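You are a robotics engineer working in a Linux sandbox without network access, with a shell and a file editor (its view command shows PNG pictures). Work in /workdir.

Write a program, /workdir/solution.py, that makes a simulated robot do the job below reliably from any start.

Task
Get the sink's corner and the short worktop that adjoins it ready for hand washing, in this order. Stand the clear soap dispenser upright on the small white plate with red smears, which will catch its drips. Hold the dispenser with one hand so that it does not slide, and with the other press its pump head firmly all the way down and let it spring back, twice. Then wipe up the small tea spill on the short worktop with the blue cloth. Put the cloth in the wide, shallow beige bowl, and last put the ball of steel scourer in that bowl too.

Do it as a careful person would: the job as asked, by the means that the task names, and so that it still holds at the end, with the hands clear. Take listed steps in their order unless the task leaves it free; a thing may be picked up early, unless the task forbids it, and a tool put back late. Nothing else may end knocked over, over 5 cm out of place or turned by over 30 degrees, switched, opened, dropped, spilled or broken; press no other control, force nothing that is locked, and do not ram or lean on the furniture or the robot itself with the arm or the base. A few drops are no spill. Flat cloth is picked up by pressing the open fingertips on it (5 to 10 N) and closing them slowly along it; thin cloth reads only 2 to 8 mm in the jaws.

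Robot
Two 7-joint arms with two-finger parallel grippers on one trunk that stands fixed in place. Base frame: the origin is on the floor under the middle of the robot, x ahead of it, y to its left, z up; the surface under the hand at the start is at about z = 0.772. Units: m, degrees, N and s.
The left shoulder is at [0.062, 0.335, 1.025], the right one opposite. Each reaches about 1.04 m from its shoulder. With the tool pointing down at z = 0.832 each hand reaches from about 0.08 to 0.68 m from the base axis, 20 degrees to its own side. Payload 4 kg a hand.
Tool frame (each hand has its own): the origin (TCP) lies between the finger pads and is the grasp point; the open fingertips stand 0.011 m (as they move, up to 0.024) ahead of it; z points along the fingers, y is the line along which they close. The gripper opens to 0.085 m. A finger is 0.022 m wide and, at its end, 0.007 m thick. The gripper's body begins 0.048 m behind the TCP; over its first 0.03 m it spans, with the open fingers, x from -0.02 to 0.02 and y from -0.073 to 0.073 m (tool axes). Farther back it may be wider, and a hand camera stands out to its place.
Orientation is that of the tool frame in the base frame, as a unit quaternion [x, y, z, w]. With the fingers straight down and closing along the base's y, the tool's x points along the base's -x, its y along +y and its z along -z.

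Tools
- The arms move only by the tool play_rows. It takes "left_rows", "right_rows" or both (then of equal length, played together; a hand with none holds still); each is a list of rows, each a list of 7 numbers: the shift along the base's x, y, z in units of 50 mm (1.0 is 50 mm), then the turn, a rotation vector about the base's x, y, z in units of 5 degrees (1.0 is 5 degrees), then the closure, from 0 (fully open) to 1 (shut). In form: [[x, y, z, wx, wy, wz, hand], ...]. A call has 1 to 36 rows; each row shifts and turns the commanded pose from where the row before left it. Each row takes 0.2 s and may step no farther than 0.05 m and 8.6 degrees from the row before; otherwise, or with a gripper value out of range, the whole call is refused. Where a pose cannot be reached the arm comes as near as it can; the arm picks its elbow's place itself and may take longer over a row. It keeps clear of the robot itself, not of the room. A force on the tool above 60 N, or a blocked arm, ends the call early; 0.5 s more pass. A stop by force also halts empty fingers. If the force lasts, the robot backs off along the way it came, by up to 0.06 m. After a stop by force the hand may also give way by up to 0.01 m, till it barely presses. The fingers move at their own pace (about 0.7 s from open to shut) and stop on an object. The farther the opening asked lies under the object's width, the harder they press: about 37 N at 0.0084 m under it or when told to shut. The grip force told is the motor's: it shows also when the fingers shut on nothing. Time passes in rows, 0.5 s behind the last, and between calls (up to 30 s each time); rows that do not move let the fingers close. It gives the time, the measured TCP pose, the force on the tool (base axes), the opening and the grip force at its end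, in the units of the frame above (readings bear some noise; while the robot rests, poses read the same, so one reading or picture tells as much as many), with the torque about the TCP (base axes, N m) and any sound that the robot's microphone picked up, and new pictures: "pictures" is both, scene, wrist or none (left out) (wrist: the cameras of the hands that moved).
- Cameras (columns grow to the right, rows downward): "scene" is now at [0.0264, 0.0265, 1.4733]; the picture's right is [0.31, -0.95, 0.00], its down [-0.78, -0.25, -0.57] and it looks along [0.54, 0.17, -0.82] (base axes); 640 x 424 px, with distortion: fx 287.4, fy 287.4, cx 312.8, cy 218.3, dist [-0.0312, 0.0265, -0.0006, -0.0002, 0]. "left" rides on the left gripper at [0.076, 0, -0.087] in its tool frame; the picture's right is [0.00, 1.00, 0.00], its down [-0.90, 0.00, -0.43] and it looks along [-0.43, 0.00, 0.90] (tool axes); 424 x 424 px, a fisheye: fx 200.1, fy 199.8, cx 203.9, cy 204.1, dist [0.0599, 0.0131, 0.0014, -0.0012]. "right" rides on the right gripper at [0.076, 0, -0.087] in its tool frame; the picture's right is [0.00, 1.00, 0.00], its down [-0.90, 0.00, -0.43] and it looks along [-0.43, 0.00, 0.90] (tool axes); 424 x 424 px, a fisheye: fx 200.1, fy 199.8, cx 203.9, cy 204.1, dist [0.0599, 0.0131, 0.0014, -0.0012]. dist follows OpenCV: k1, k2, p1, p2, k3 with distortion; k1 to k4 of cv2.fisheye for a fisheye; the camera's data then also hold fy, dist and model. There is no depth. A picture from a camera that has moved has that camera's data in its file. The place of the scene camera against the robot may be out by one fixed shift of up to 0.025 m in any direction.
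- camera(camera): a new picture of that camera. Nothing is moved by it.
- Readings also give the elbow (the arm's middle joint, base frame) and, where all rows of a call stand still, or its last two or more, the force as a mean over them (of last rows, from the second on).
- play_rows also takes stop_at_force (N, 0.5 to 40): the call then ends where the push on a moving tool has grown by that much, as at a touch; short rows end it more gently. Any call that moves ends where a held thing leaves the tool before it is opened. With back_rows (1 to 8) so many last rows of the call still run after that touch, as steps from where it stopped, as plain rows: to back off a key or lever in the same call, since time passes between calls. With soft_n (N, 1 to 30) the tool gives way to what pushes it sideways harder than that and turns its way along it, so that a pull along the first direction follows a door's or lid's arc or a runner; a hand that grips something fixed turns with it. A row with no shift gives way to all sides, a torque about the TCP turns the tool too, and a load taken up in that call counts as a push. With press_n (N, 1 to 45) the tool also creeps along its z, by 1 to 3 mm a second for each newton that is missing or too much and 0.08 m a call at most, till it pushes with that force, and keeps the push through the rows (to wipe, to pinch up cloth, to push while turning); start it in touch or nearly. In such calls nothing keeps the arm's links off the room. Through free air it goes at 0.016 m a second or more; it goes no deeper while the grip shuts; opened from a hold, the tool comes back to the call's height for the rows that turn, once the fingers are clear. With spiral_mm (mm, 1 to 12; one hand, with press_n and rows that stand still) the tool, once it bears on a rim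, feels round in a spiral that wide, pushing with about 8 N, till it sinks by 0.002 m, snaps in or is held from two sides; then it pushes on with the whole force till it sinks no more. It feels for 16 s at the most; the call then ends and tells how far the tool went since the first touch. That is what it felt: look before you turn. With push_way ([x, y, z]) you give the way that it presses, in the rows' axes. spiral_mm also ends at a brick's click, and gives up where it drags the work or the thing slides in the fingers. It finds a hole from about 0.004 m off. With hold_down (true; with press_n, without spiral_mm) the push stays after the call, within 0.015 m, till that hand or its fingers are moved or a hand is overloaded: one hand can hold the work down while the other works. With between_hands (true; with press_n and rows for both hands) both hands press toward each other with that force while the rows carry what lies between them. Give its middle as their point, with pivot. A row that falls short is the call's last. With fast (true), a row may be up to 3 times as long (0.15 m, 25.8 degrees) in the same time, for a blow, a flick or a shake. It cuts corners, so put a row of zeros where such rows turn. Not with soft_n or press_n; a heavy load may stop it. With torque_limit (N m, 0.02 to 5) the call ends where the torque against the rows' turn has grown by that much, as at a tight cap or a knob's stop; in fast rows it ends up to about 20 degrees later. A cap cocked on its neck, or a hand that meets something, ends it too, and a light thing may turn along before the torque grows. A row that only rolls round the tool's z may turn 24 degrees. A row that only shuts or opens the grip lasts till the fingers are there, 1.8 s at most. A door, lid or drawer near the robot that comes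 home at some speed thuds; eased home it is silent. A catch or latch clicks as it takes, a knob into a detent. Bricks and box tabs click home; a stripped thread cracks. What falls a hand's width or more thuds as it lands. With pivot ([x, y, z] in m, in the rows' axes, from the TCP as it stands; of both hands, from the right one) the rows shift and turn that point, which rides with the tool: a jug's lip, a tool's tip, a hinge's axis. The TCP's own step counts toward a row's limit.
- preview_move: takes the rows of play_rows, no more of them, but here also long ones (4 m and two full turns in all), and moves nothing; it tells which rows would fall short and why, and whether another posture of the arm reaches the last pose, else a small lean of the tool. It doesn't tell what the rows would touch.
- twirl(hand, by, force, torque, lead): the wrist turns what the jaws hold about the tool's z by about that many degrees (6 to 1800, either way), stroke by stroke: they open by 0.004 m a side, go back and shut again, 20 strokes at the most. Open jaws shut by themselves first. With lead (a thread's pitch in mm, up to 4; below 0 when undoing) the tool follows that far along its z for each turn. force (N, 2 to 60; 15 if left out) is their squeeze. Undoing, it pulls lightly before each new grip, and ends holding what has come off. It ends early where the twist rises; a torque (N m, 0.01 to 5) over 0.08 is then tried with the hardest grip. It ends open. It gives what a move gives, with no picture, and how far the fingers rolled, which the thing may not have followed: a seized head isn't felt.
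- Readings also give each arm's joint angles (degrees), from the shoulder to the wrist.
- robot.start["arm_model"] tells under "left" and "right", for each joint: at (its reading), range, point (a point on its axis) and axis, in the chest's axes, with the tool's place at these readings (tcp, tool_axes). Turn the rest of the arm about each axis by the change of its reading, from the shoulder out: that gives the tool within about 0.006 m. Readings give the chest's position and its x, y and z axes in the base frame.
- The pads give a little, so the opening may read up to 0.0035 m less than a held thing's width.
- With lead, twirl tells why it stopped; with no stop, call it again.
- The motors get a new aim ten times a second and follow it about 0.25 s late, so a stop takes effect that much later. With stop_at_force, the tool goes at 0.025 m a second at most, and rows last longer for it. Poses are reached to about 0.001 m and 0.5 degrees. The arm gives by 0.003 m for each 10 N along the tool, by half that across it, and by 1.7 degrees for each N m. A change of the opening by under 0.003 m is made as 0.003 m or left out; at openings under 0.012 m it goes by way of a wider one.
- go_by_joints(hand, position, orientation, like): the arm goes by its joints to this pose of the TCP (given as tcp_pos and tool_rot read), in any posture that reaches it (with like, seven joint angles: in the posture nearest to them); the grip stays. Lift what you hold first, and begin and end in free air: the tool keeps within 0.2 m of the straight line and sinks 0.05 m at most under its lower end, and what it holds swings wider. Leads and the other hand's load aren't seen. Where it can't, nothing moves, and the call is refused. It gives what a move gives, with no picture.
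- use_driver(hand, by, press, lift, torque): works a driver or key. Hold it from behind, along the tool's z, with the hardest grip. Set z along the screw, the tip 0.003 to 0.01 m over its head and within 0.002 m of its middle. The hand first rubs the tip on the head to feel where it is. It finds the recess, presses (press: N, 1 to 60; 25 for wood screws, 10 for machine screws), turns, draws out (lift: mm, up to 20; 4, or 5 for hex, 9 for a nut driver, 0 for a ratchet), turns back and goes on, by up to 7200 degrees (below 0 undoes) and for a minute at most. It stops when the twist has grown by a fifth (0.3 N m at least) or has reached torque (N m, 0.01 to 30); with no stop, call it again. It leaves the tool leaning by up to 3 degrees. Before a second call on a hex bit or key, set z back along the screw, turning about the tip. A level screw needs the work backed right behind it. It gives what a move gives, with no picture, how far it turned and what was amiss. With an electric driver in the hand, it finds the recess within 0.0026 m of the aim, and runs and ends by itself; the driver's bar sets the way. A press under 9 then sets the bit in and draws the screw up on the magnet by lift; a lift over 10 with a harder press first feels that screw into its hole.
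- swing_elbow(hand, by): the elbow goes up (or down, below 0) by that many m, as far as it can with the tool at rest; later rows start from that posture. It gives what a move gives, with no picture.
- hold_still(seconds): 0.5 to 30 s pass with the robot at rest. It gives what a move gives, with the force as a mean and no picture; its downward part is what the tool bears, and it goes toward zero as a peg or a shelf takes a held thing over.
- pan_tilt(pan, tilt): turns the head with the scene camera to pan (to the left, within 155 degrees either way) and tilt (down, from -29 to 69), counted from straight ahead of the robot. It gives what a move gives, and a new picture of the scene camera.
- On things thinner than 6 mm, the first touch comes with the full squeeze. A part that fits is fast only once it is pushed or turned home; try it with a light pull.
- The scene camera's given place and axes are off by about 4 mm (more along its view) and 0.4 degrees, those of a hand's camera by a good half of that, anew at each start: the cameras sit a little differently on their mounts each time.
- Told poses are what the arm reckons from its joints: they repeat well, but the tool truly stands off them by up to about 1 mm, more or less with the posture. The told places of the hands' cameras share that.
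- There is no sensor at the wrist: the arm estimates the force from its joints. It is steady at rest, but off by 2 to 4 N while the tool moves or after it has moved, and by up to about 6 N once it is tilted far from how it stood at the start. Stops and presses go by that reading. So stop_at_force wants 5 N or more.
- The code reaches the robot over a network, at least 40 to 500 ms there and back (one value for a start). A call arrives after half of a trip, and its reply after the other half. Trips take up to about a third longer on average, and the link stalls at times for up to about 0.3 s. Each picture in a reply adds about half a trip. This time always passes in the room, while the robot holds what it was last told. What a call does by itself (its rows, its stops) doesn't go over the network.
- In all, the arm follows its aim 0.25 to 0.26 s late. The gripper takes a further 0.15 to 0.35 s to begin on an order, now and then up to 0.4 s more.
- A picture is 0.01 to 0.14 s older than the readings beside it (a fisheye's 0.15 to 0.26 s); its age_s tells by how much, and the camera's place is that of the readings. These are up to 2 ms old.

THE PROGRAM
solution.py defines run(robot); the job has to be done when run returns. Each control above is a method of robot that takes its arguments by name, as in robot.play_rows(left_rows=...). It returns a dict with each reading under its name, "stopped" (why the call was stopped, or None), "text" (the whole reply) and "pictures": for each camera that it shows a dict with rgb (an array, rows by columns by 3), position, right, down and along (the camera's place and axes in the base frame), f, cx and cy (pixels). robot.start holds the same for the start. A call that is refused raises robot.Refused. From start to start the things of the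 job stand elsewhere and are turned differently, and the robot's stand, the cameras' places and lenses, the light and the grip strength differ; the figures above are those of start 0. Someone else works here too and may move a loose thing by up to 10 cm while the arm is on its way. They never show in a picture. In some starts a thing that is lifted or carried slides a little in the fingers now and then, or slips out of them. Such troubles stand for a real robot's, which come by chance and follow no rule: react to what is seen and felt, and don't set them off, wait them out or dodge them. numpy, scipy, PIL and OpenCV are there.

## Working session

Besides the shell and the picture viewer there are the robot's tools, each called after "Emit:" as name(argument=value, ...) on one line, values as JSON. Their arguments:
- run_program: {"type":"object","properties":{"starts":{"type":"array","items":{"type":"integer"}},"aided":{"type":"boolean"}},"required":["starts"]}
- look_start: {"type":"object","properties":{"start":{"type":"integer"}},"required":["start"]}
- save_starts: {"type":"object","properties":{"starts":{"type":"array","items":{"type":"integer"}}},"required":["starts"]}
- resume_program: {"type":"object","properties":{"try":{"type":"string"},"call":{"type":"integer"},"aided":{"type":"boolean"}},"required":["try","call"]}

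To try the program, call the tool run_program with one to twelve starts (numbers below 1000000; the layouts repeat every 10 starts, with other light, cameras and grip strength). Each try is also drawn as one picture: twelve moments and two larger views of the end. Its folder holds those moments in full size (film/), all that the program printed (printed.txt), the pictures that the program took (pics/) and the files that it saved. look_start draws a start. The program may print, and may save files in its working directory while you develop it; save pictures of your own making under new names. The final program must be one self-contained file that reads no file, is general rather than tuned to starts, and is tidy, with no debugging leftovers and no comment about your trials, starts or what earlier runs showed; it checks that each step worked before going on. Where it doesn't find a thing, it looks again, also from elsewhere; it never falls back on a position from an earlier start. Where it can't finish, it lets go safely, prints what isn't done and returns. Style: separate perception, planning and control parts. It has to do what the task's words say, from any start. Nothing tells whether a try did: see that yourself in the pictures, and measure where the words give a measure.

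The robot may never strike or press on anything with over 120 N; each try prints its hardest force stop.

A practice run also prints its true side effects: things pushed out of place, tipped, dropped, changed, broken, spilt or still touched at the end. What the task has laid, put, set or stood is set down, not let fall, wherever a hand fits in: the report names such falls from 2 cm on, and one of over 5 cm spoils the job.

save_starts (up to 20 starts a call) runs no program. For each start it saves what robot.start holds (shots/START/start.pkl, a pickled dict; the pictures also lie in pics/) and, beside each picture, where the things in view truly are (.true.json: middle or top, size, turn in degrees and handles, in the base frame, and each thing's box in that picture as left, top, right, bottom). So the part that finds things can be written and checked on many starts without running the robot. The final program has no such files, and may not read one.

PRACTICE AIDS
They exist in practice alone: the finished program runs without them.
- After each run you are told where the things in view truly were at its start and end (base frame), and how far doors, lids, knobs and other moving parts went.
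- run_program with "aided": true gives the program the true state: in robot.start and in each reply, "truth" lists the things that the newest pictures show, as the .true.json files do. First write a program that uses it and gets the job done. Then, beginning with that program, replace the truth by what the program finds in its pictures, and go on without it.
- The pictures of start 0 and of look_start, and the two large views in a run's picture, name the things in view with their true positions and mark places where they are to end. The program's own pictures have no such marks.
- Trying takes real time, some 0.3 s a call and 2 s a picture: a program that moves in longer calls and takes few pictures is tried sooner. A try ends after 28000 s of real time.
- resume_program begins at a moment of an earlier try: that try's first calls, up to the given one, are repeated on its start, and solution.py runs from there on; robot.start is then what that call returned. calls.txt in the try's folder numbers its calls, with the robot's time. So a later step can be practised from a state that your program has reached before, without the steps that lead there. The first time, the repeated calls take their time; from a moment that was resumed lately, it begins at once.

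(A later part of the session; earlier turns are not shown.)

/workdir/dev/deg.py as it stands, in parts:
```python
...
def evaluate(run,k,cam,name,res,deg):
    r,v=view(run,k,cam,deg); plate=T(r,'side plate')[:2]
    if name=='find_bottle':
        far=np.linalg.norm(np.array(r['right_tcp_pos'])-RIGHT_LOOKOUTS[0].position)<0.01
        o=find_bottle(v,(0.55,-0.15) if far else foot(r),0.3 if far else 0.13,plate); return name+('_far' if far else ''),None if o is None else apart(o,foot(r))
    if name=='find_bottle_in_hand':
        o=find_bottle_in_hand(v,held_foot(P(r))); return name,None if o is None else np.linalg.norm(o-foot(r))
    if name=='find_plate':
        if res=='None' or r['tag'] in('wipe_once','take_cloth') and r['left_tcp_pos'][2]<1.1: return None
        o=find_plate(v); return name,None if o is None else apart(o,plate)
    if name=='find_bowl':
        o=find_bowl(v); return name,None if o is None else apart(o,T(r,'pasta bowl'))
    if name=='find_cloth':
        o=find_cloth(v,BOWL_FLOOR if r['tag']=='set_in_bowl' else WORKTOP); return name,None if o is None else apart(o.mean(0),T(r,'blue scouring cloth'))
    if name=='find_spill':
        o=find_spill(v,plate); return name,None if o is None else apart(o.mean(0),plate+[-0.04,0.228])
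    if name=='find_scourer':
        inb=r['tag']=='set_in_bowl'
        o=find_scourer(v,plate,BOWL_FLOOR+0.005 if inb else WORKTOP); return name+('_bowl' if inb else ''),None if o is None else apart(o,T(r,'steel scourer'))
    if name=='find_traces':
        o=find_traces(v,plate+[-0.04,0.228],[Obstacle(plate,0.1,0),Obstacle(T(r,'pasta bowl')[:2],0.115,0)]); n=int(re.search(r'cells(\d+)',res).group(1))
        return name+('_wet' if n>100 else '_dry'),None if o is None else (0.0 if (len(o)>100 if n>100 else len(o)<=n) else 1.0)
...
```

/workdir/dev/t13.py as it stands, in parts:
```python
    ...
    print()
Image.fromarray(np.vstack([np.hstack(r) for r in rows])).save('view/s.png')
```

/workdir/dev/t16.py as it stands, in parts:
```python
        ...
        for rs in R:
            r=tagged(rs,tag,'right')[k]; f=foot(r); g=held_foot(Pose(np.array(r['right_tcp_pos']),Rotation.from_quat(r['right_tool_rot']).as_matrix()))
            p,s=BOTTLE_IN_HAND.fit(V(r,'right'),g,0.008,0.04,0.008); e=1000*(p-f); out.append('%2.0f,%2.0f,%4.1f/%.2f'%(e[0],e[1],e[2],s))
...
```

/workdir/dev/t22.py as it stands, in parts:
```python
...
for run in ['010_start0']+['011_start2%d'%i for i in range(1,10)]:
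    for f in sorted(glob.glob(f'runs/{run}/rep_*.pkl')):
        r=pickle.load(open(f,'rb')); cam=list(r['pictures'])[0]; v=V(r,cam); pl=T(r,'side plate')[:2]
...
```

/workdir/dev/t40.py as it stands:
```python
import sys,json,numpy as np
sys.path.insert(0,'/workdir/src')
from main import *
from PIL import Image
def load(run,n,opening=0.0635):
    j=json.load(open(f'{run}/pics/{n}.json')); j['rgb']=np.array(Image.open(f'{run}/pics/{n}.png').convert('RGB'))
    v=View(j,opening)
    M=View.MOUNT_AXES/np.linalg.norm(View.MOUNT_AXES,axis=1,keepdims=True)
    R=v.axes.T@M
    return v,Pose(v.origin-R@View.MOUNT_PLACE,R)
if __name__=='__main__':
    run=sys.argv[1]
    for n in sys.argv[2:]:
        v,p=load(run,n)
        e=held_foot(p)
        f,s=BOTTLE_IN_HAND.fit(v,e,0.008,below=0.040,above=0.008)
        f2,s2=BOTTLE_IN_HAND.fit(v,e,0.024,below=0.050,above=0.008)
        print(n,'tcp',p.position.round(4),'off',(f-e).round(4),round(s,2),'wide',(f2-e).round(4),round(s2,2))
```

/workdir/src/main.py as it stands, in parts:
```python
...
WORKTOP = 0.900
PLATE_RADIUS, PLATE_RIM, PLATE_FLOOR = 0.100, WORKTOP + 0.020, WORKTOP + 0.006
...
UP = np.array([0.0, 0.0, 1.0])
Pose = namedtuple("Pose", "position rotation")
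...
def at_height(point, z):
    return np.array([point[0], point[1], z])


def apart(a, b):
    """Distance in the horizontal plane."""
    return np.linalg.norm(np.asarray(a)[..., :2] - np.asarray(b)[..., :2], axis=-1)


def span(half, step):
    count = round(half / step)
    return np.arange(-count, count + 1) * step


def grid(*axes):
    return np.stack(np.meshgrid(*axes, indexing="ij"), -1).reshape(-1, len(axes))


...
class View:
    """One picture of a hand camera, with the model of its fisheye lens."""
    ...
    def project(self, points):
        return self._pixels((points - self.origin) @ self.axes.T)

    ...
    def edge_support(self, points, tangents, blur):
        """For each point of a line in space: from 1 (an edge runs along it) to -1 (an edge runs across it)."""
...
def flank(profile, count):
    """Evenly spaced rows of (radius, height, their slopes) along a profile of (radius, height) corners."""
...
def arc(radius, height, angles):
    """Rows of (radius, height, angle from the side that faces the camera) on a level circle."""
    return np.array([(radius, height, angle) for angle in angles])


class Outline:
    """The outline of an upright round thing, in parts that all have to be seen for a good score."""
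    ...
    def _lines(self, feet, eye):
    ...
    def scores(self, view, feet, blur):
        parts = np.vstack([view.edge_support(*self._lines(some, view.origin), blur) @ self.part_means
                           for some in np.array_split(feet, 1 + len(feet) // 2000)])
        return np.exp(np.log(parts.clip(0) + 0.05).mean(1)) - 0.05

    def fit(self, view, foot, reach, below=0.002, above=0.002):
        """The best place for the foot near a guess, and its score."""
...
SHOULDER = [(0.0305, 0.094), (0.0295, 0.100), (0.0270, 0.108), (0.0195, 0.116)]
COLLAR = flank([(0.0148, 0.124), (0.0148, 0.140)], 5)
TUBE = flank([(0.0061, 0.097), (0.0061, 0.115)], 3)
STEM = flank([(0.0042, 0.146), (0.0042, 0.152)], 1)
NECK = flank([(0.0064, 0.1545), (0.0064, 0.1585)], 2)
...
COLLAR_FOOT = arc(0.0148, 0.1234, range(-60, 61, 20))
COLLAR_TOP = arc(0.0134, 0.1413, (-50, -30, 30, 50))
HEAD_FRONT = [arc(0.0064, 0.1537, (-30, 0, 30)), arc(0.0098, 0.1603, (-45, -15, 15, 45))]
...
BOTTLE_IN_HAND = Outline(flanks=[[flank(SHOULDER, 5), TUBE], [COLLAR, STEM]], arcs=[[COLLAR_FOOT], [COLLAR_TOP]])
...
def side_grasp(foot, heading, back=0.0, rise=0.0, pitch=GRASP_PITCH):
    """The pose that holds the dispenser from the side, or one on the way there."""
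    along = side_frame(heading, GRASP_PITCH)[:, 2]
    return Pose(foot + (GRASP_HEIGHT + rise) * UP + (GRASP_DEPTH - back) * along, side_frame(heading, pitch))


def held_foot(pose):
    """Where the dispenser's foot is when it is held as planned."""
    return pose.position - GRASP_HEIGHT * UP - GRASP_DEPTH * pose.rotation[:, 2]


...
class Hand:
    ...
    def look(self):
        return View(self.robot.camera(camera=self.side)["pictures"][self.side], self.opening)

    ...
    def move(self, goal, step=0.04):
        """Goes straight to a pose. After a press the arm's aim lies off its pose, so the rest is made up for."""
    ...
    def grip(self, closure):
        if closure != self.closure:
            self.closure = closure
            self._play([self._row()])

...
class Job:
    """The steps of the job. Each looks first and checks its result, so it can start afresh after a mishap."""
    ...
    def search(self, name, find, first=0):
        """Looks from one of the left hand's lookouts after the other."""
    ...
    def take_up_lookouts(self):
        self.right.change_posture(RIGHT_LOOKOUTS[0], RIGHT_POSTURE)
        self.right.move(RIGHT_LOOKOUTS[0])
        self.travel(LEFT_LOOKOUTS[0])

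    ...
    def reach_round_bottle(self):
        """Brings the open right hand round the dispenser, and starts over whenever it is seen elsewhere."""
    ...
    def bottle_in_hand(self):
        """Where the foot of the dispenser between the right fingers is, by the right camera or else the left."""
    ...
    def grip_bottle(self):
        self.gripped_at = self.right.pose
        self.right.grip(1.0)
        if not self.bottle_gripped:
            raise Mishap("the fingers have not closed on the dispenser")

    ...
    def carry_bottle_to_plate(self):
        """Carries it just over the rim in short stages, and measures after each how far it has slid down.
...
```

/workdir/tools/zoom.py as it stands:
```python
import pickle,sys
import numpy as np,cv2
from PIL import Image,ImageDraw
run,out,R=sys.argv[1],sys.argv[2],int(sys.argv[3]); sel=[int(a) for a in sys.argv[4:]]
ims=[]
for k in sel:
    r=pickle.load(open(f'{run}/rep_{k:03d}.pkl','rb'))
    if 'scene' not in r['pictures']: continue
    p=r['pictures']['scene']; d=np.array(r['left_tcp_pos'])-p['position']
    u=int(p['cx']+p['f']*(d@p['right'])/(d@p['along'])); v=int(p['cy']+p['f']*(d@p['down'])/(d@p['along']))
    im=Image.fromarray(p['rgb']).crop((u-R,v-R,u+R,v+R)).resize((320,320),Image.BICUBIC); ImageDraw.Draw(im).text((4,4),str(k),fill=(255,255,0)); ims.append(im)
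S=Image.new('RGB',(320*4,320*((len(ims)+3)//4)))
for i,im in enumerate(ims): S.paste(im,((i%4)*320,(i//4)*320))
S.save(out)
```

```bash
cd /workdir && cat > dev/t41.py <<'E'
import sys,copy,time
sys.path.insert(0,'/workdir/dev')
from t40 import *
def turned(v,pivot,R):
    v._edges
    w=copy.copy(v); w.origin=pivot+R.T@(v.origin-pivot); w.axes=v.axes@R
    return w
run=sys.argv[1]
for n in sys.argv[2:]:
    v,p=load(run,n); e=held_foot(p); t=time.time()
    out=[]
    for tilt in range(-36,37,6):
        R=Rotation.from_rotvec(-tilt*p.rotation[:,1],degrees=True).as_matrix()
        f,s=BOTTLE_IN_HAND.fit(turned(v,p.position,R),e,0.014,below=0.050,above=0.004)
        true=p.position+R@(f-p.position)
        out.append((s,tilt,(f-e).round(4),true.round(4)))
    print(n,' '.join('%d:%.2f'%(t_,s) for s,t_,*_ in out)); print('   best',max(out,key=lambda o:o[0]), 'tcp',p.position.round(4), round(time.time()-t,1))
E
python dev/t41.py runs/027_start104563 023_right 029_right 035_right 067_right;  python dev/t41.py runs/027_start548907 020_right 023_right; python tools/zoom.py 2>&1 | head -3; ls runs/027_start104563/film
```

```text
023_right -36:0.22 -30:0.17 -24:0.14 -18:0.11 -12:0.19 -6:0.32 0:0.40 6:0.37 12:0.30 18:0.20 24:0.16 30:0.14 36:0.13
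   best (np.float64(0.3991465048211828), 0, array([ 0.002 , -0.002 , -0.0024]), array([ 0.5337, -0.2896,  0.9304])) tcp [ 0.5326 -0.2838  0.9941] 1.4
029_right -36:0.15 -30:0.11 -24:0.14 -18:0.15 -12:0.13 -6:0.14 0:0.14 6:0.16 12:0.21 18:0.14 24:0.14 30:0.12 36:0.11
   best (np.float64(0.2085787935162926), 12, array([ 0.001 , -0.0145,  0.0048]), array([ 0.4746, -0.227 ,  0.9431])) tcp [ 0.4744 -0.1973  0.9945] 1.3
035_right -36:0.12 -30:0.11 -24:0.12 -18:0.15 -12:0.13 -6:0.19 0:0.28 6:0.23 12:0.22 18:0.17 24:0.16 30:0.12 36:0.17
   best (np.float64(0.2781200674691499), 0, array([ 0.002 , -0.0075, -0.0244]), array([ 0.4546, -0.1772,  0.8984])) tcp [ 0.4525 -0.1658  0.9841] 1.3
067_right -36:0.19 -30:0.15 -24:0.15 -18:0.10 -12:0.15 -6:0.20 0:0.32 6:0.30 12:0.24 18:0.19 24:0.16 30:0.14 36:0.15
   best (np.float64(0.32092312556550984), 0, array([ 0.0015,  0.0045, -0.0262]), array([ 0.4568, -0.1761,  0.9059])) tcp [ 0.4552 -0.1766  0.9934] 1.4
020_right -36:0.26 -30:0.14 -24:0.13 -18:0.11 -12:0.21 -6:0.29 0:0.35 6:0.35 12:0.30 18:0.16 24:0.16 30:0.14 36:0.15
   best (np.float64(0.3546003537855399), 6, array([-0.002 , -0.0065, -0.005 ]), array([ 0.5202, -0.2001,  0.8971])) tcp [ 0.5243 -0.183   0.9619] 1.4
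023_right -36:0.15 -30:0.14 -24:0.10 -18:0.14 -12:0.12 -6:0.21 0:0.25 6:0.27 12:0.26 18:0.18 24:0.17 30:0.16 36:0.20
   best (np.float64(0.26626904575863575), 6, array([-0.0015, -0.0055, -0.0284]), array([ 0.5197, -0.201 ,  0.9057])) tcp [ 0.5238 -0.1825  0.994 ] 1.4
Traceback (most recent call last):
  File "/workdir/tools/zoom.py", line 4, in <module>
    run,out,R=sys.argv[1],sys.argv[2],int(sys.argv[3]); sel=[int(a) for a in sys.argv[4:]]
00_0s.png
01_25s.png
02_41s.png
03_65s.png
04_83s.png
05_106s.png
06_125s.png
07_157s.png
08_188s.png
09_240s.png
10_282s.png
11_331s.png
```

```bash
cd /workdir && cat > dev/t42.py <<'E'
import sys,copy,time
sys.path.insert(0,'/workdir/dev')
from t40 import *
def turned(v,pivot,R):
    v._edges
    w=copy.copy(v); w.origin=pivot+R.T@(v.origin-pivot); w.axes=v.axes@R
    return w
run,n=sys.argv[1:3]
v,p=load(run,n); e=held_foot(p)
fw=at_height(p.rotation[:,2],0); fw/=np.linalg.norm(fw)
res=[]
for tilt in range(-40,41,4):
    R=Rotation.from_rotvec(-tilt*p.rotation[:,1],degrees=True).as_matrix()
    w=turned(v,p.position,R)
    g=grid(span(0.04,0.0015),span(0.003,0.001),np.arange(-0.06,0.01,0.001))
    sh=g[:,:1]*fw+g[:,1:2]*p.rotation[:,1]+g[:,2:]*UP
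    s=BOTTLE_IN_HAND.scores(w,e+sh,1.2); i=s.argmax()
    f,sc=BOTTLE_IN_HAND.fit(w,e+sh[i],0.002)
    res.append((sc,tilt,g[i].round(4),f,w,p.position+R@(f-p.position)))
    print(tilt,round(sc,2),g[i].round(4),res[-1][5].round(3))
sc,tilt,_,f,w,_=max(res,key=lambda r:r[0])
im=cv2.resize(v.rgb,None,fx=3,fy=3,interpolation=cv2.INTER_CUBIC)
pts,_=BOTTLE_IN_HAND._lines(f[None],w.origin)
for q in w.project(pts[0]): cv2.circle(im,tuple(int(a) for a in (q+0.5)*3),2,(255,0,0),-1)
Image.fromarray(im[200:1100,200:1100]).save('view/s.png')
E
python dev/t42.py runs/027_start104563 029_right
```

```text
-40 0.28 [ 0.0165  0.001  -0.046 ] [ 0.479 -0.119  0.921]
-36 0.16 [ 0.015  0.001 -0.033] [ 0.479 -0.133  0.924]
-32 0.18 [ 0.03  -0.003 -0.052] [ 0.476 -0.114  0.912]
-28 0.18 [ 0.0285 -0.003  -0.049 ] [ 0.475 -0.123  0.908]
-24 0.2 [ 0.0255 -0.003  -0.048 ] [ 0.475 -0.133  0.903]
-20 0.17 [ 0.0135  0.001  -0.033 ] [ 0.477 -0.157  0.91 ]
-16 0.18 [0.024 0.001 0.009] [ 0.477 -0.164  0.95 ]
-12 0.18 [ 0.0255 -0.001   0.007 ] [ 0.475 -0.166  0.946]
-8 0.18 [ 0.021 -0.001  0.008] [ 0.474 -0.171  0.944]
-4 0.17 [-0.0015  0.002  -0.035 ] [ 0.476 -0.196  0.898]
0 0.17 [0.0045 0.     0.009 ] [ 0.475 -0.199  0.942]
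4 0.19 [0.0015 0.     0.008 ] [ 0.474 -0.203  0.942]
8 0.2 [-0.012  0.002  0.006] [ 0.475 -0.221  0.942]
12 0.2 [-0.015  0.002  0.005] [ 0.475 -0.228  0.943]
16 0.17 [-0.0195  0.002   0.003 ] [ 0.474 -0.235  0.945]
20 0.15 [-0.024  0.002  0.001] [ 0.474 -0.246  0.948]
24 0.14 [-0.0105  0.002  -0.048 ] [ 0.474 -0.254  0.899]
28 0.15 [-0.0255 -0.002  -0.001 ] [ 0.47  -0.253  0.953]
32 0.11 [-0.033  0.    -0.005] [ 0.47  -0.265  0.958]
36 0.12 [-0.003 -0.002 -0.041] [ 0.469 -0.263  0.916]
40 0.11 [-0.003 -0.002 -0.041] [ 0.469 -0.267  0.92 ]
```

View /workdir/view/s.png

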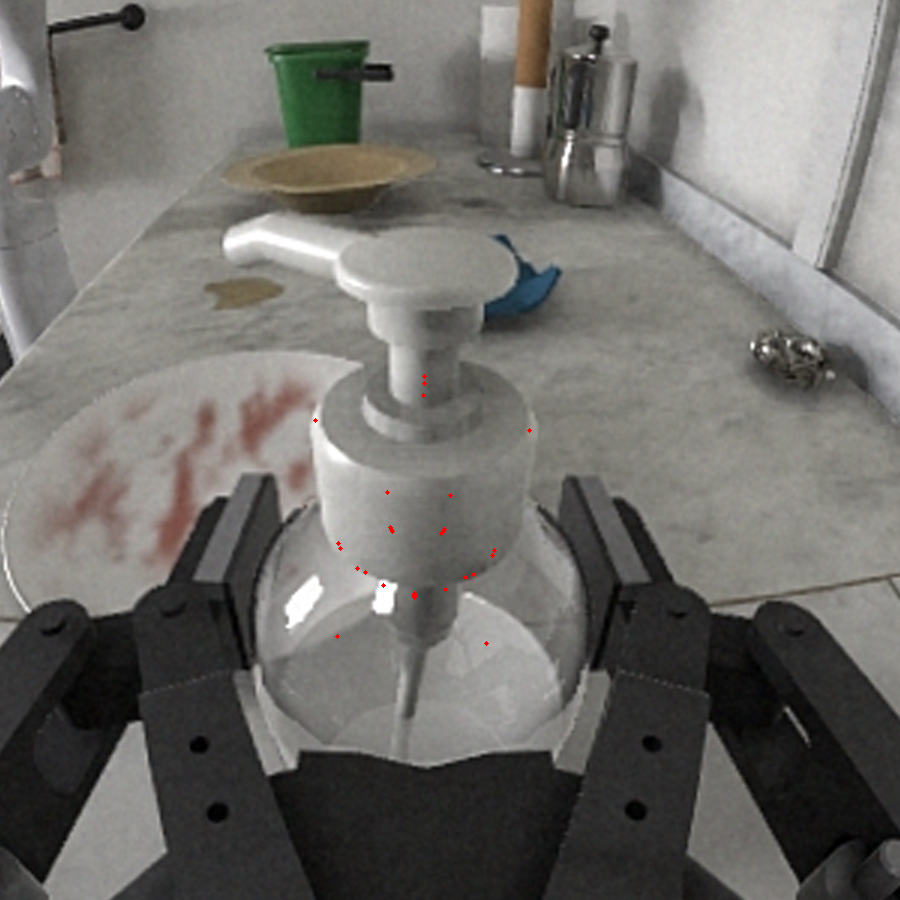

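```bash
cd /workdir && cat > dev/t43.py <<'E'
import sys
sys.path.insert(0,'/workdir/dev')
from t40 import *
FULL=Outline(flanks=[[flank(SHOULDER, 5)],[TUBE],[COLLAR],[STEM],[NECK]],arcs=[[COLLAR_FOOT],[COLLAR_TOP],[HEAD_FRONT[0]],[HEAD_FRONT[1]],[arc(0.0105, 0.161, (-30, 30, 150, 210))]])
ims=[]
for run,n,z in (('runs/027_start104563','029_right',0.9),('runs/027_start104563','035_right',0.9)):
    v,p=load(run,n); e=at_height(held_foot(p),z)
    H=Outline(flanks=[[COLLAR,STEM,NECK]],arcs=[[COLLAR_FOOT,*HEAD_FRONT]])
    f,s=H.fit(v,e,0.012,0.004,0.004)
    print(n,f.round(4),s,(f-held_foot(p)).round(4))
    print((v.edge_support(*FULL._lines(f[None],v.origin),1.0)@FULL.part_means).round(2), BOTTLE_IN_HAND.scores(v,f[None],1.0))
    rgb=v.rgb.copy(); rgb[v.usable==0]//=2
    im=cv2.resize(rgb,None,fx=3,fy=3,interpolation=cv2.INTER_CUBIC)
    pts,_=FULL._lines(f[None],v.origin)
    for q in v.project(pts[0]): cv2.circle(im,tuple(int(a) for a in (q+0.5)*3),2,(255,0,0),-1)
    ims.append(im[280:950,330:930])
Image.fromarray(np.hstack(ims)).save('view/s.png')
E
python dev/t43.py; head -c 600 dev/e7.py; grep -l "in_hand\|IN_HAND" dev/t*.py
```

```text
029_right [ 0.4757 -0.2062  0.8984] 0.33429448615563073 [ 0.0015 -0.005  -0.0348]
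[[-0.02 -0.08  0.56  0.68  0.25  0.   -0.03  0.2   0.05  0.34  0.38  0.35
  -0.07  0.41  0.02]] [0.14888327]
035_right [ 0.4546 -0.1772  0.8982] 0.39959959762162256 [ 0.002  -0.0075 -0.0246]
[[-0.04  0.21  0.6   0.63  0.44  0.06  0.51  0.3   0.22  0.49  0.41  0.4
  -0.01  0.31  0.01]] [0.28011722]
def run(robot):
    c=Ctl(robot); log=open('log.txt','w')
    rng=np.random.default_rng(int(abs(robot.start['left_tcp_pos'][1])*1e4))
    def look(*cams,tag=''):
        for k in cams:
            r=robot.camera(camera=k)
            for t in r.get('truth',[]): c.truth[t['name']]=t
            c.n+=1
            pickle.dump(dict(c.last,pictures=r['pictures'],alltruth=c.truth,truth=r['truth'],tag=tag),open(f'rep_{c.n:03d}.pkl','wb'))
        print(tag,c.n,c.last['t'],c.last['left_joint angles'],c.last['right_joint angles'],c.last['left_width'],c.last['right_width'],file=log,flush=True)
    def dev/t16.py
dev/t18.py
dev/t19.py
dev/t40.py
dev/t41.py
dev/t42.py
dev/t43.py
```

View /workdir/view/s.png

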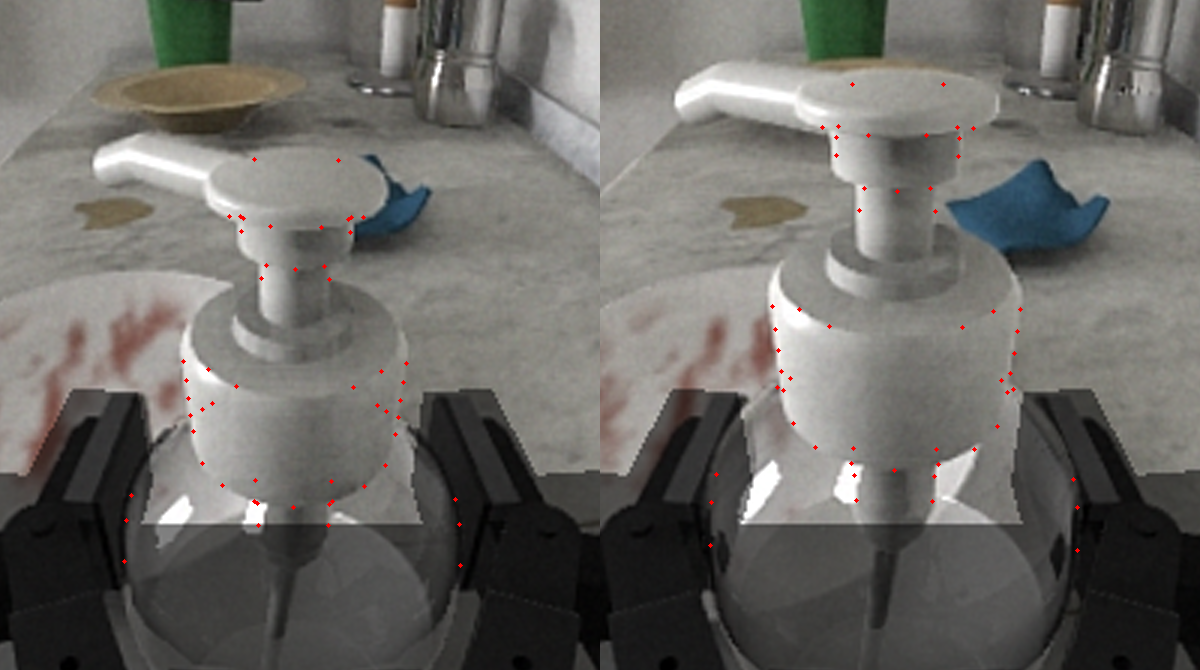

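```bash
cd /workdir && cat > dev/e8.py <<'E'


def run(robot):
    job = Job(robot)
    job.take_up_lookouts()
    job.plate = job.search("plate", find_plate)
    job.reach_round_bottle()
    def ladder(foot, heading):
        job.right.move(side_grasp(foot, heading), step=0.015)
        job.right.grip(0.17)
        for rise, back in ((0, 0), (0.010, -0.002), (0.018, 0.002), (0.026, -0.005), (0.033, 0), (0.036, -0.004), (0.042, 0.003)):
            job.right.move(side_grasp(foot, heading, back, rise), step=0.015)
            job.right.look()
        job.right.grip(0.0)
        job.right.move(side_grasp(foot, heading), step=0.015)
    job.bottle = at_height(job.bottle_in_hand(), WORKTOP)
    ladder(job.bottle, job.heading)
    job.grip_bottle()
    job.carry_bottle_to_plate()
    job.bottle = at_height(job.bottle_in_hand(), PLATE_FLOOR)
    ladder(job.bottle, job.heading)
E
cat src/main.py dev/e8.py dev/devtail.py > solution.py
```

```text
(no output)
```

Emit:
run_program(starts=[231,2077,2004,2058,2035,2079,2072,104563], aided=true)

```text
start 231: the program ran to its end; ended at 54 s after 72 calls; force stops 0; side effects: none; picture: runs/028_start231/film.png
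truly, at the start (base frame, m): clear soap dispenser middle [0.511, -0.206, 0.972], turned 128.0 degrees; side plate middle [0.447, -0.03, 0.91], turned -90.0 degrees; soap pump middle [0.514, -0.199, 1.056], slid to -0.0 (shut 0.0, open 0.009); blue scouring cloth middle [0.594, 0.179, 0.912], its own corners [[0.539, 0.212, 0.901], [0.561, 0.122, 0.901], [0.639, 0.156, 0.931], [0.639, 0.242, 0.901]], 94% lying open; pasta bowl middle [0.336, 0.471, 0.922], turned 180.0 degrees; steel scourer middle [0.735, 0.08, 0.912], turned -45.0 degrees
truly, at the end (base frame, m): clear soap dispenser middle [0.444, -0.031, 0.978], turned 141.0 degrees; side plate middle [0.447, -0.03, 0.91], turned -90.0 degrees; soap pump middle [0.446, -0.024, 1.062], slid to -0.0 (shut 0.0, open 0.009); blue scouring cloth middle [0.594, 0.179, 0.912], its own corners [[0.539, 0.212, 0.901], [0.561, 0.122, 0.901], [0.639, 0.156, 0.931], [0.639, 0.242, 0.901]], 94% lying open; pasta bowl middle [0.336, 0.471, 0.922], turned 180.0 degrees; steel scourer middle [0.735, 0.08, 0.912], turned -45.0 degrees; creased paper towel middle [0.729, -0.237, 0.932], its own corners [[0.725, -0.175, 0.9], [0.762, -0.266, 0.9], [0.781, -0.289, 0.961], [0.711, -0.197, 0.973]], 29% lying open
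truly, parts that move: soap pump slides from 0 (shut) to 9 (open) mm: -0 at the start, -0 to -0 on the way, -0 at the end; hot tap turns from 0 (shut) to 90 (open) degrees: 0 at the start, 0 to 0 on the way, 0 at the end; swivel spout turns from 0 (shut) to 80 (open) degrees: 0 at the start, 0 to 0 on the way, 0 at the end; cold tap turns from 0 (shut) to 90 (open) degrees: 0 at the start, 0 to 0 on the way, 0 at the end
t 53.7 pics 34 calls 72

start 2077: the program ran to its end; ended at 71 s after 71 calls; force stops 0; side effects: none; picture: runs/028_start2077/film.png
truly, at the start (base frame, m): clear soap dispenser middle [0.524, -0.19, 0.972], turned -105.0 degrees; side plate middle [0.447, -0.03, 0.91], turned -90.0 degrees; soap pump middle [0.516, -0.192, 1.056], slid to -0.0 (shut 0.0, open 0.009); blue scouring cloth middle [0.594, 0.179, 0.912], its own corners [[0.539, 0.212, 0.901], [0.561, 0.122, 0.901], [0.639, 0.156, 0.931], [0.639, 0.242, 0.901]], 94% lying open; pasta bowl middle [0.376, 0.433, 0.922], turned -127.0 degrees; steel scourer middle [0.741, 0.174, 0.912], turned 169.0 degrees
truly, at the end (base frame, m): clear soap dispenser middle [0.449, -0.032, 0.978], turned -90.0 degrees; side plate middle [0.447, -0.03, 0.91], turned -90.0 degrees; soap pump middle [0.442, -0.035, 1.062], slid to -0.0 (shut 0.0, open 0.009); blue scouring cloth middle [0.594, 0.179, 0.912], its own corners [[0.539, 0.212, 0.901], [0.561, 0.122, 0.901], [0.639, 0.156, 0.931], [0.639, 0.242, 0.901]], 94% lying open; pasta bowl middle [0.376, 0.433, 0.922], turned -127.0 degrees; steel scourer middle [0.741, 0.174, 0.912], turned 169.0 degrees; creased paper towel middle [0.729, -0.237, 0.932], its own corners [[0.725, -0.175, 0.9], [0.762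, -0.266, 0.9], [0.781, -0.289, 0.961], [0.711, -0.197, 0.973]], 29% lying open
truly, parts that move: soap pump slides from 0 (shut) to 9 (open) mm: -0 at the start, -0 to -0 on the way, -0 at the end; hot tap turns from 0 (shut) to 90 (open) degrees: 0 at the start, 0 to 0 on the way, 0 at the end; swivel spout turns from 0 (shut) to 80 (open) degrees: 0 at the start, 0 to 0 on the way, 0 at the end; cold tap turns from 0 (shut) to 90 (open) degrees: 0 at the start, 0 to 0 on the way, 0 at the end
t 71.1 pics 34 calls 71

start 2004: the program ran to its end; ended at 57 s after 70 calls; force stops 0; side effects: none; picture: runs/028_start2004/film.png
truly, at the start (base frame, m): clear soap dispenser middle [0.538, -0.257, 0.972], turned -12.0 degrees; side plate middle [0.447, -0.08, 0.91], turned -90.0 degrees; soap pump middle [0.54, -0.265, 1.056], slid to -0.0 (shut 0.0, open 0.009); blue scouring cloth middle [0.594, 0.129, 0.912], its own corners [[0.539, 0.162, 0.901], [0.561, 0.072, 0.901], [0.639, 0.106, 0.931], [0.639, 0.192, 0.901]], 94% lying open; pasta bowl middle [0.381, 0.406, 0.922], turned -33.0 degrees; steel scourer middle [0.752, 0.07, 0.912], turned 139.0 degrees
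truly, at the end (base frame, m): clear soap dispenser middle [0.446, -0.085, 0.978], turned 6.0 degrees; side plate middle [0.447, -0.08, 0.91], turned -90.0 degrees; soap pump middle [0.45, -0.092, 1.062], slid to -0.0 (shut 0.0, open 0.009); blue scouring cloth middle [0.594, 0.129, 0.912], its own corners [[0.539, 0.162, 0.901], [0.561, 0.072, 0.901], [0.639, 0.106, 0.931], [0.639, 0.192, 0.901]], 94% lying open; pasta bowl middle [0.381, 0.406, 0.922], turned -33.0 degrees; steel scourer middle [0.752, 0.07, 0.912], turned 139.0 degrees; creased paper towel middle [0.729, -0.287, 0.932], its own corners [[0.725, -0.225, 0.9], [0.762, -0.316, 0.9], [0.781, -0.339, 0.961], [0.711, -0.247, 0.973]], 29% lying open
truly, parts that move: soap pump slides from 0 (shut) to 9 (open) mm: -0 at the start, -0 to -0 on the way, -0 at the end; hot tap turns from 0 (shut) to 90 (open) degrees: 0 at the start, 0 to 0 on the way, 0 at the end; cold tap turns from 0 (shut) to 90 (open) degrees: 0 at the start, 0 to 0 on the way, 0 at the end
t 56.4 pics 34 calls 70

start 2058: the program ran to its end; ended at 60 s after 72 calls; force stops 0; side effects: none; picture: runs/028_start2058/film.png
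truly, at the start (base frame, m): clear soap dispenser middle [0.498, -0.193, 0.972], turned -25.0 degrees; side plate middle [0.447, -0.03, 0.91], turned -90.0 degrees; soap pump middle [0.498, -0.201, 1.056], slid to -0.0 (shut 0.0, open 0.009); blue scouring cloth middle [0.594, 0.179, 0.912], its own corners [[0.539, 0.212, 0.901], [0.561, 0.122, 0.901], [0.639, 0.156, 0.931], [0.639, 0.242, 0.901]], 94% lying open; pasta bowl middle [0.371, 0.422, 0.922], turned -175.0 degrees; steel scourer middle [0.774, 0.016, 0.912], turned 96.0 degrees
truly, at the end (base frame, m): clear soap dispenser middle [0.447, -0.031, 0.978], turned -15.0 degrees; side plate middle [0.447, -0.03, 0.91], turned -90.0 degrees; soap pump middle [0.449, -0.039, 1.062], slid to -0.0 (shut 0.0, open 0.009); blue scouring cloth middle [0.594, 0.179, 0.912], its own corners [[0.539, 0.212, 0.901], [0.561, 0.122, 0.901], [0.639, 0.156, 0.931], [0.639, 0.242, 0.901]], 94% lying open; pasta bowl middle [0.371, 0.422, 0.922], turned -175.0 degrees; steel scourer middle [0.774, 0.016, 0.912], turned 96.0 degrees; creased paper towel middle [0.729, -0.237, 0.932], its own corners [[0.725, -0.175, 0.9], [0.762, -0.266, 0.9], [0.781, -0.289, 0.961], [0.711, -0.197, 0.973]], 29% lying open
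truly, parts that move: soap pump slides from 0 (shut) to 9 (open) mm: -0 at the start, -0 to -0 on the way, -0 at the end; hot tap turns from 0 (shut) to 90 (open) degrees: 0 at the start, 0 to 0 on the way, 0 at the end; swivel spout turns from 0 (shut) to 80 (open) degrees: 0 at the start, 0 to 0 on the way, 0 at the end; cold tap turns from 0 (shut) to 90 (open) degrees: 0 at the start, 0 to 0 on the way, 0 at the end
t 59.8 pics 34 calls 72

start 2035: the program ran to its end; ended at 60 s after 71 calls; force stops 0; side effects: none; picture: runs/028_start2035/film.png
truly, at the start (base frame, m): clear soap dispenser middle [0.639, -0.245, 0.972], turned 150.0 degrees; side plate middle [0.447, -0.13, 0.91], turned -90.0 degrees; soap pump middle [0.64, -0.237, 1.056], slid to -0.0 (shut 0.0, open 0.009); blue scouring cloth middle [0.594, 0.079, 0.912], its own corners [[0.539, 0.112, 0.901], [0.561, 0.022, 0.901], [0.639, 0.056, 0.931], [0.639, 0.142, 0.901]], 94% lying open; pasta bowl middle [0.353, 0.32, 0.922], turned 176.0 degrees; steel scourer middle [0.685, -0.041, 0.912], turned -109.0 degrees
truly, at the end (base frame, m): clear soap dispenser middle [0.445, -0.129, 0.978], turned -170.0 degrees; side plate middle [0.447, -0.13, 0.91], turned -90.0 degrees; soap pump middle [0.44, -0.123, 1.062], slid to -0.0 (shut 0.0, open 0.009); blue scouring cloth middle [0.594, 0.079, 0.912], its own corners [[0.539, 0.112, 0.901], [0.561, 0.022, 0.901], [0.639, 0.056, 0.931], [0.639, 0.142, 0.901]], 94% lying open; pasta bowl middle [0.353, 0.32, 0.922], turned 176.0 degrees; steel scourer middle [0.685, -0.041, 0.912], turned -109.0 degrees; creased paper towel middle [0.729, -0.337, 0.932], its own corners [[0.725, -0.275, 0.9], [0.762,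 -0.366, 0.9], [0.781, -0.389, 0.961], [0.711, -0.297, 0.973]], 29% lying open; coffee pot middle [0.74, 0.34, 1.0], turned -120.0 degrees
truly, parts that move: soap pump slides from 0 (shut) to 9 (open) mm: -0 at the start, -0 to -0 on the way, -0 at the end; hot tap turns from 0 (shut) to 90 (open) degrees: 0 at the start, 0 to 0 on the way, 0 at the end; swivel spout turns from 0 (shut) to 80 (open) degrees: 0 at the start, 0 to 0 on the way, 0 at the end
t 60.3 pics 34 calls 71

start 2079: the program ran to its end; ended at 68 s after 72 calls; force stops 0; side effects: none; picture: runs/028_start2079/film.png
truly, at the start (base frame, m): clear soap dispenser middle [0.586, -0.261, 0.972], turned -162.0 degrees; side plate middle [0.447, -0.08, 0.91], turned -90.0 degrees; soap pump middle [0.581, -0.256, 1.056], slid to -0.0 (shut 0.0, open 0.009); blue scouring cloth middle [0.594, 0.129, 0.912], its own corners [[0.539, 0.162, 0.901], [0.561, 0.072, 0.901], [0.639, 0.106, 0.931], [0.639, 0.192, 0.901]], 94% lying open; pasta bowl middle [0.398, 0.391, 0.922], turned -5.0 degrees; steel scourer middle [0.773, 0.112, 0.912], turned 121.0 degrees
truly, at the end (base frame, m): clear soap dispenser middle [0.445, -0.079, 0.978], turned -135.0 degrees; side plate middle [0.447, -0.08, 0.91], turned -90.0 degrees; soap pump middle [0.437, -0.077, 1.062], slid to -0.0 (shut 0.0, open 0.009); blue scouring cloth middle [0.594, 0.129, 0.912], its own corners [[0.539, 0.162, 0.901], [0.561, 0.072, 0.901], [0.639, 0.106, 0.931], [0.639, 0.192, 0.901]], 94% lying open; pasta bowl middle [0.398, 0.391, 0.922], turned -5.0 degrees; steel scourer middle [0.773, 0.112, 0.912], turned 121.0 degrees; creased paper towel middle [0.729, -0.287, 0.932], its own corners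 [[0.725, -0.225, 0.9], [0.762, -0.316, 0.9], [0.781, -0.339, 0.961], [0.711, -0.247, 0.973]], 29% lying open
truly, parts that move: soap pump slides from 0 (shut) to 9 (open) mm: -0 at the start, -0 to -0 on the way, -0 at the end; hot tap turns from 0 (shut) to 90 (open) degrees: 0 at the start, 0 to 0 on the way, 0 at the end; swivel spout turns from 0 (shut) to 80 (open) degrees: 0 at the start, 0 to 0 on the way, 0 at the end; cold tap turns from 0 (shut) to 90 (open) degrees: 0 at the start, 0 to 0 on the way, 0 at the end
t 67.8 pics 34 calls 72

start 2072: the program ran to its end; ended at 87 s after 72 calls; force stops 0; side effects: none; picture: runs/028_start2072/film.png
truly, at the start (base frame, m): clear soap dispenser middle [0.658, -0.276, 0.972], turned 113.0 degrees; side plate middle [0.447, -0.08, 0.91], turned -90.0 degrees; soap pump middle [0.663, -0.27, 1.056], slid to -0.0 (shut 0.0, open 0.009); blue scouring cloth middle [0.594, 0.129, 0.912], its own corners [[0.539, 0.162, 0.901], [0.561, 0.072, 0.901], [0.639, 0.106, 0.931], [0.639, 0.192, 0.901]], 94% lying open; pasta bowl middle [0.374, 0.413, 0.922], turned -46.0 degrees; steel scourer middle [0.775, 0.059, 0.912], turned -130.0 degrees; hot tap middle [0.705, -0.623, 1.15], turned to 0.0 degrees (shut 0.0, open 90.0); cold tap middle [0.705, -0.764, 1.154], turned to 0.0 degrees (shut 0.0, open 90.0)
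truly, at the end (base frame, m): clear soap dispenser middle [0.442, -0.08, 0.978], turned 157.0 degrees; side plate middle [0.447, -0.08, 0.91], turned -90.0 degrees; soap pump middle [0.442, -0.073, 1.062], slid to -0.0 (shut 0.0, open 0.009); blue scouring cloth middle [0.594, 0.129, 0.912], its own corners [[0.539, 0.162, 0.901], [0.561, 0.072, 0.901], [0.639, 0.106, 0.931], [0.639, 0.192, 0.901]], 94% lying open; pasta bowl middle [0.374, 0.413, 0.922], turned -46.0 degrees; steel scourer middle [0.775, 0.059, 0.912], turned -130.0 degrees; creased paper towel middle [0.729, -0.287, 0.932], its own corners [[0.725, -0.225, 0.9], [0.762, -0.316, 0.9], [0.781, -0.339, 0.961], [0.711, -0.247, 0.973]], 29% lying open
truly, parts that move: soap pump slides from 0 (shut) to 9 (open) mm: -0 at the start, -0 to -0 on the way, -0 at the end; hot tap turns from 0 (shut) to 90 (open) degrees: 0 at the start, 0 to 0 on the way, 0 at the end; cold tap turns from 0 (shut) to 90 (open) degrees: 0 at the start, 0 to 0 on the way, 0 at the end
t 86.8 pics 34 calls 72

start 104563: the program ran to its end; ended at 85 s after 72 calls; force stops 0; side effects: none; picture: runs/028_start104563/film.png
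truly, at the start (base frame, m): clear soap dispenser middle [0.529, -0.293, 0.972], turned -172.0 degrees; side plate middle [0.397, -0.08, 0.91], turned -90.0 degrees; soap pump middle [0.525, -0.287, 1.056], slid to -0.0 (shut 0.0, open 0.009); blue scouring cloth middle [0.544, 0.129, 0.912], its own corners [[0.489, 0.162, 0.901], [0.511, 0.072, 0.901], [0.589, 0.106, 0.931], [0.589, 0.192, 0.901]], 94% lying open; pasta bowl middle [0.409, 0.386, 0.922], turned 111.0 degrees; steel scourer middle [0.731, 0.018, 0.912], turned -82.0 degrees
truly, at the end (base frame, m): clear soap dispenser middle [0.392, -0.083, 0.978], turned -147.0 degrees; side plate middle [0.397, -0.08, 0.91], turned -90.0 degrees; soap pump middle [0.385, -0.079, 1.062], slid to -0.0 (shut 0.0, open 0.009); blue scouring cloth middle [0.544, 0.129, 0.912], its own corners [[0.489, 0.162, 0.901], [0.511, 0.072, 0.901], [0.589, 0.106, 0.931], [0.589, 0.192, 0.901]], 94% lying open; pasta bowl middle [0.409, 0.386, 0.922], turned 111.0 degrees; steel scourer middle [0.731, 0.018, 0.912], turned -82.0 degrees; creased paper towel middle [0.679, -0.287, 0.932], its own corners [[0.675, -0.225, 0.9], [0.712, -0.316, 0.9], [0.731, -0.339, 0.961], [0.661, -0.247, 0.973]], 29% lying open; coffee pot middle [0.69, 0.39, 1.0], turned -120.0 degrees
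truly, parts that move: soap pump slides from 0 (shut) to 9 (open) mm: -0 at the start, -0 to -0 on the way, -0 at the end; hot tap turns from 0 (shut) to 90 (open) degrees: 0 at the start, 0 to 0 on the way, 0 at the end; swivel spout turns from 0 (shut) to 80 (open) degrees: 0 at the start, 0 to 0 on the way, 0 at the end; cold tap turns from 0 (shut) to 90 (open) degrees: 0 at the start, 0 to 0 on the way, 0 at the end
t 84.7 pics 34 calls 72
```

```bash
cd /workdir && cp src/main.py solution.py && cat > dev/t44.py <<'E'
import sys,glob,pickle,time
sys.path.insert(0,'/workdir/src')
import main
from main import *
def data(pattern='runs/028_*'):
    D=[]
    for f in sorted(glob.glob(pattern+'/rep_*.pkl')):
        r=pickle.load(open(f,'rb'))
        if 'right' not in r['pictures']: continue
        t=[t for t in r['truth'] if 'dispenser' in t['name']]
        if not t: continue
        foot=np.array(t[0]['centre'])-0.072*UP
        p=Pose(np.array(r['right_tcp_pos']),Rotation.from_quat(r['right_tool_rot']).as_matrix())
        e=held_foot(p)
        if apart(e,foot)>0.015: continue
        D.append((f,View(r['pictures']['right'],r['right_width']),e,foot))
    return D
def report(name,fn,D):
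    rows=[]
    for f,v,e,foot in D:
        g,s=fn(v,e)
        rows.append((e[2]-foot[2],s,*(g-foot)))
    rows=np.array(rows); print('==',name)
    for lo,hi in ((-1,.005),(.005,.022),(.022,.030),(.030,.039),(.039,1)):
        m=rows[(rows[:,0]>=lo)&(rows[:,0]<hi)]
        bad=(np.abs(m[:,4])>0.006)|(np.hypot(m[:,2],m[:,3])>0.008); g=m[~bad]
        print('  slid %.3f n %d bad %d'%(lo,len(m),bad.sum()),m[bad,1].round(2)[:8],'score min/med %.2f %.2f'%(g[:,1].min(),np.median(g[:,1])) if len(g) else '','err mean',(g[:,2:].mean(0)*1000).round(1),'sd',(g[:,2:].std(0)*1000).round(1))
if __name__=='__main__':
    D=data(); print(len(D))
    M={'old':BOTTLE_IN_HAND,
       'pumpA':Outline(flanks=[[COLLAR,STEM,NECK]],arcs=[[COLLAR_FOOT,*HEAD_FRONT]]),
       'pumpB':Outline(flanks=[[COLLAR],[STEM,NECK]],arcs=[[COLLAR_FOOT,COLLAR_TOP],HEAD_FRONT]),
       'pumpC':Outline(flanks=[[TUBE,COLLAR,STEM,NECK]],arcs=[[COLLAR_FOOT,COLLAR_TOP],HEAD_FRONT]),
       'mixD':Outline(flanks=[[flank(SHOULDER, 5),TUBE,COLLAR,STEM,NECK]],arcs=[[COLLAR_FOOT],[COLLAR_TOP,*HEAD_FRONT]]),
       }
    for k,m in M.items(): report(k,lambda v,e:m.fit(v,e,0.008,below=0.046,above=0.008),D)
E
time python dev/t44.py
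```

```text
184
== old
  slid -1.000 n 88 bad 0 [] score min/med 0.25 0.41 err mean [ 0.1  0.3 -0.8] sd [1.9 2.3 2. ]
  slid 0.005 n 32 bad 0 [] score min/med 0.21 0.32 err mean [-0.1  0.3 -1.1] sd [1.9 2.2 1.9]
  slid 0.022 n 16 bad 1 [0.19] score min/med 0.16 0.29 err mean [-0.2  0.5 -0.9] sd [1.7 1.8 1.8]
  slid 0.030 n 32 bad 9 [0.15 0.18 0.15 0.25 0.18 0.21 0.13 0.24] score min/med 0.16 0.22 err mean [ 0.   2.6 -2.4] sd [1.8 3.4 2.5]
  slid 0.039 n 16 bad 0 [] score min/med 0.15 0.30 err mean [-0.   1.6 -2.5] sd [1.7 2.5 1.2]
== pumpA
  slid -1.000 n 88 bad 0 [] score min/med 0.31 0.49 err mean [ 0.1  0.3 -0.8] sd [1.9 2.3 2. ]
  slid 0.005 n 32 bad 0 [] score min/med 0.20 0.36 err mean [-0.1  0.3 -0.9] sd [1.9 2.2 2.1]
  slid 0.022 n 16 bad 1 [0.2] score min/med 0.23 0.34 err mean [ 0.1  0.4 -1.3] sd [1.9 2.2 2.1]
  slid 0.030 n 32 bad 5 [0.19 0.24 0.24 0.2  0.15] score min/med 0.16 0.29 err mean [-0.2  1.  -1.1] sd [1.7 2.5 1.9]
  slid 0.039 n 16 bad 5 [0.11 0.13 0.19 0.21 0.17] score min/med 0.16 0.28 err mean [-0.2  0.8 -1.2] sd [1.8 2.8 1.9]
== pumpB
  slid -1.000 n 88 bad 0 [] score min/med 0.29 0.47 err mean [ 0.1  0.3 -0.8] sd [1.9 2.2 2. ]
  slid 0.005 n 32 bad 0 [] score min/med 0.16 0.36 err mean [-0.2  0.5 -1. ] sd [1.9 2.3 2. ]
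  slid 0.022 n 16 bad 0 [] score min/med 0.18 0.32 err mean [-0.   0.4 -1.2] sd [1.9 2.  2.2]
  slid 0.030 n 32 bad 5 [0.21 0.2  0.2  0.18 0.23] score min/med 0.13 0.24 err mean [-0.4  1.6 -1.9] sd [1.7 2.7 2.2]
  slid 0.039 n 16 bad 1 [0.14] score min/med 0.12 0.20 err mean [-0.2  1.9 -3. ] sd [1.6 2.7 1. ]
== pumpC
  slid -1.000 n 88 bad 0 [] score min/med 0.24 0.45 err mean [ 0.   0.2 -0.8] sd [1.9 2.2 2. ]
  slid 0.005 n 32 bad 0 [] score min/med 0.18 0.35 err mean [-0.1  0.1 -0.8] sd [1.9 2.2 2.1]
  slid 0.022 n 16 bad 0 [] score min/med 0.17 0.32 err mean [ 0.   0.4 -1.3] sd [1.8 2.1 2. ]
  slid 0.030 n 32 bad 3 [0.12 0.15 0.13] score min/med 0.14 0.26 err mean [ 0.1  0.5 -1.3] sd [1.9 2.5 2.3]
  slid 0.039 n 16 bad 0 [] score min/med 0.13 0.21 err mean [-0.2  0.6 -1.3] sd [1.7 2.5 2. ]
== mixD
  slid -1.000 n 88 bad 0 [] score min/med 0.30 0.42 err mean [-0.   0.2 -0.8] sd [1.9 2.2 2. ]
  slid 0.005 n 32 bad 0 [] score min/med 0.21 0.33 err mean [-0.2  0.1 -0.9] sd [1.9 2.1 2.1]
  slid 0.022 n 16 bad 0 [] score min/med 0.20 0.27 err mean [ 0.   0.2 -1. ] sd [1.8 2.  2.1]
  slid 0.030 n 32 bad 4 [0.15 0.12 0.21 0.16] score min/med 0.15 0.24 err mean [ 0.   0.5 -1.2] sd [1.8 2.6 2.3]
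  slid 0.039 n 16 bad 0 [] score min/med 0.18 0.25 err mean [-0.3  0.6 -1.3] sd [1.8 2.6 2.1]
real	0m41.175s
user	0m38.553s
sys	0m2.710s
```

```bash
cd /workdir && cat > dev/t45.py <<'E'
import sys
sys.path.insert(0,'/workdir/dev')
from t44 import *
from PIL import Image
D=data()
C=Outline(flanks=[[TUBE,COLLAR,STEM,NECK]],arcs=[[COLLAR_FOOT,COLLAR_TOP],HEAD_FRONT])
# per start offset from unslid pictures
off={}
for f,v,e,foot in D:
    if e[2]-foot[2]<0.02: off.setdefault(f.split('/')[1],[]).append(C.fit(v,foot,0.006,0.005,0.005)[0]-foot)
off={k:np.median(o,0) for k,o in off.items()}
G=[]
for f,v,e,foot in D:
    g=foot+off[f.split('/')[1]]
    sh=grid(span(0.002,0.0005),span(0.002,0.0005),span(0.0016,0.0004))
    s=C.scores(v,g+sh,1.0); G.append((f,g+sh[s.argmax()],s.max()))
pickle.dump({f:g for f,g,s in G},open('dev/inhand_truth.pkl','wb'))
ims=[]
for (f,v,e,foot),(_,g,s) in zip(D,G):
    if 0.03<e[2]-foot[2]<0.039:
        h,s2=C.fit(v,e,0.008,0.046,0.008); o,s3=BOTTLE_IN_HAND.fit(v,e,0.008,0.046,0.008)
        if abs(h[2]-foot[2])>0.006 or abs(o[2]-foot[2])>0.006 or apart(o,foot)>0.008:
            print(f,'true',round(s,2),'C',(h-g).round(3),round(s2,2),'old',(o-g).round(3),round(s3,2),'old at true',BOTTLE_IN_HAND.scores(v,g[None],1.0).round(2))
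            ims.append(cv2.resize(v.rgb[110:300,120:290],None,fx=2,fy=2,interpolation=cv2.INTER_CUBIC))
ims=ims[:8]; ims+= [ims[0]*0]*(8-len(ims))
Image.fromarray(np.vstack([np.hstack(ims[:4]),np.hstack(ims[4:])])).save('view/s.png')
E
python dev/t45.py
```

```text
runs/028_start2058/rep_012.pkl true 0.13 C [-0.002  0.015  0.044] 0.12 old [-0.001  0.012  0.044] 0.15 old at true [0.14]
runs/028_start2058/rep_032.pkl true 0.22 C [-0.     0.003 -0.004] 0.14 old [ 0.001  0.005 -0.006] 0.18 old at true [0.16]
runs/028_start2058/rep_033.pkl true 0.17 C [-0.     0.001 -0.001] 0.14 old [ 0.001  0.004 -0.007] 0.15 old at true [0.14]
runs/028_start2079/rep_011.pkl true 0.3 C [0. 0. 0.] 0.29 old [ 0.002  0.003 -0.004] 0.25 old at true [0.27]
runs/028_start2079/rep_012.pkl true 0.21 C [-0.001 -0.001  0.001] 0.16 old [ 0.     0.001 -0.002] 0.18 old at true [0.2]
runs/028_start2079/rep_032.pkl true 0.26 C [ 0.    -0.001  0.001] 0.26 old [ 0.     0.002 -0.003] 0.21 old at true [0.22]
runs/028_start2079/rep_033.pkl true 0.15 C [ 0.    -0.002  0.001] 0.14 old [ 0.     0.003 -0.004] 0.13 old at true [0.11]
runs/028_start231/rep_012.pkl true 0.23 C [ 0.     0.002 -0.003] 0.15 old [ 0.     0.002 -0.003] 0.22 old at true [0.21]
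runs/028_start231/rep_032.pkl true 0.31 C [-0.     0.001 -0.   ] 0.28 old [ 0.     0.005 -0.005] 0.24 old at true [0.24]
runs/028_start231/rep_033.pkl true 0.18 C [-0.007  0.002  0.046] 0.13 old [ 0.001  0.006 -0.007] 0.16 old at true [0.17]
```

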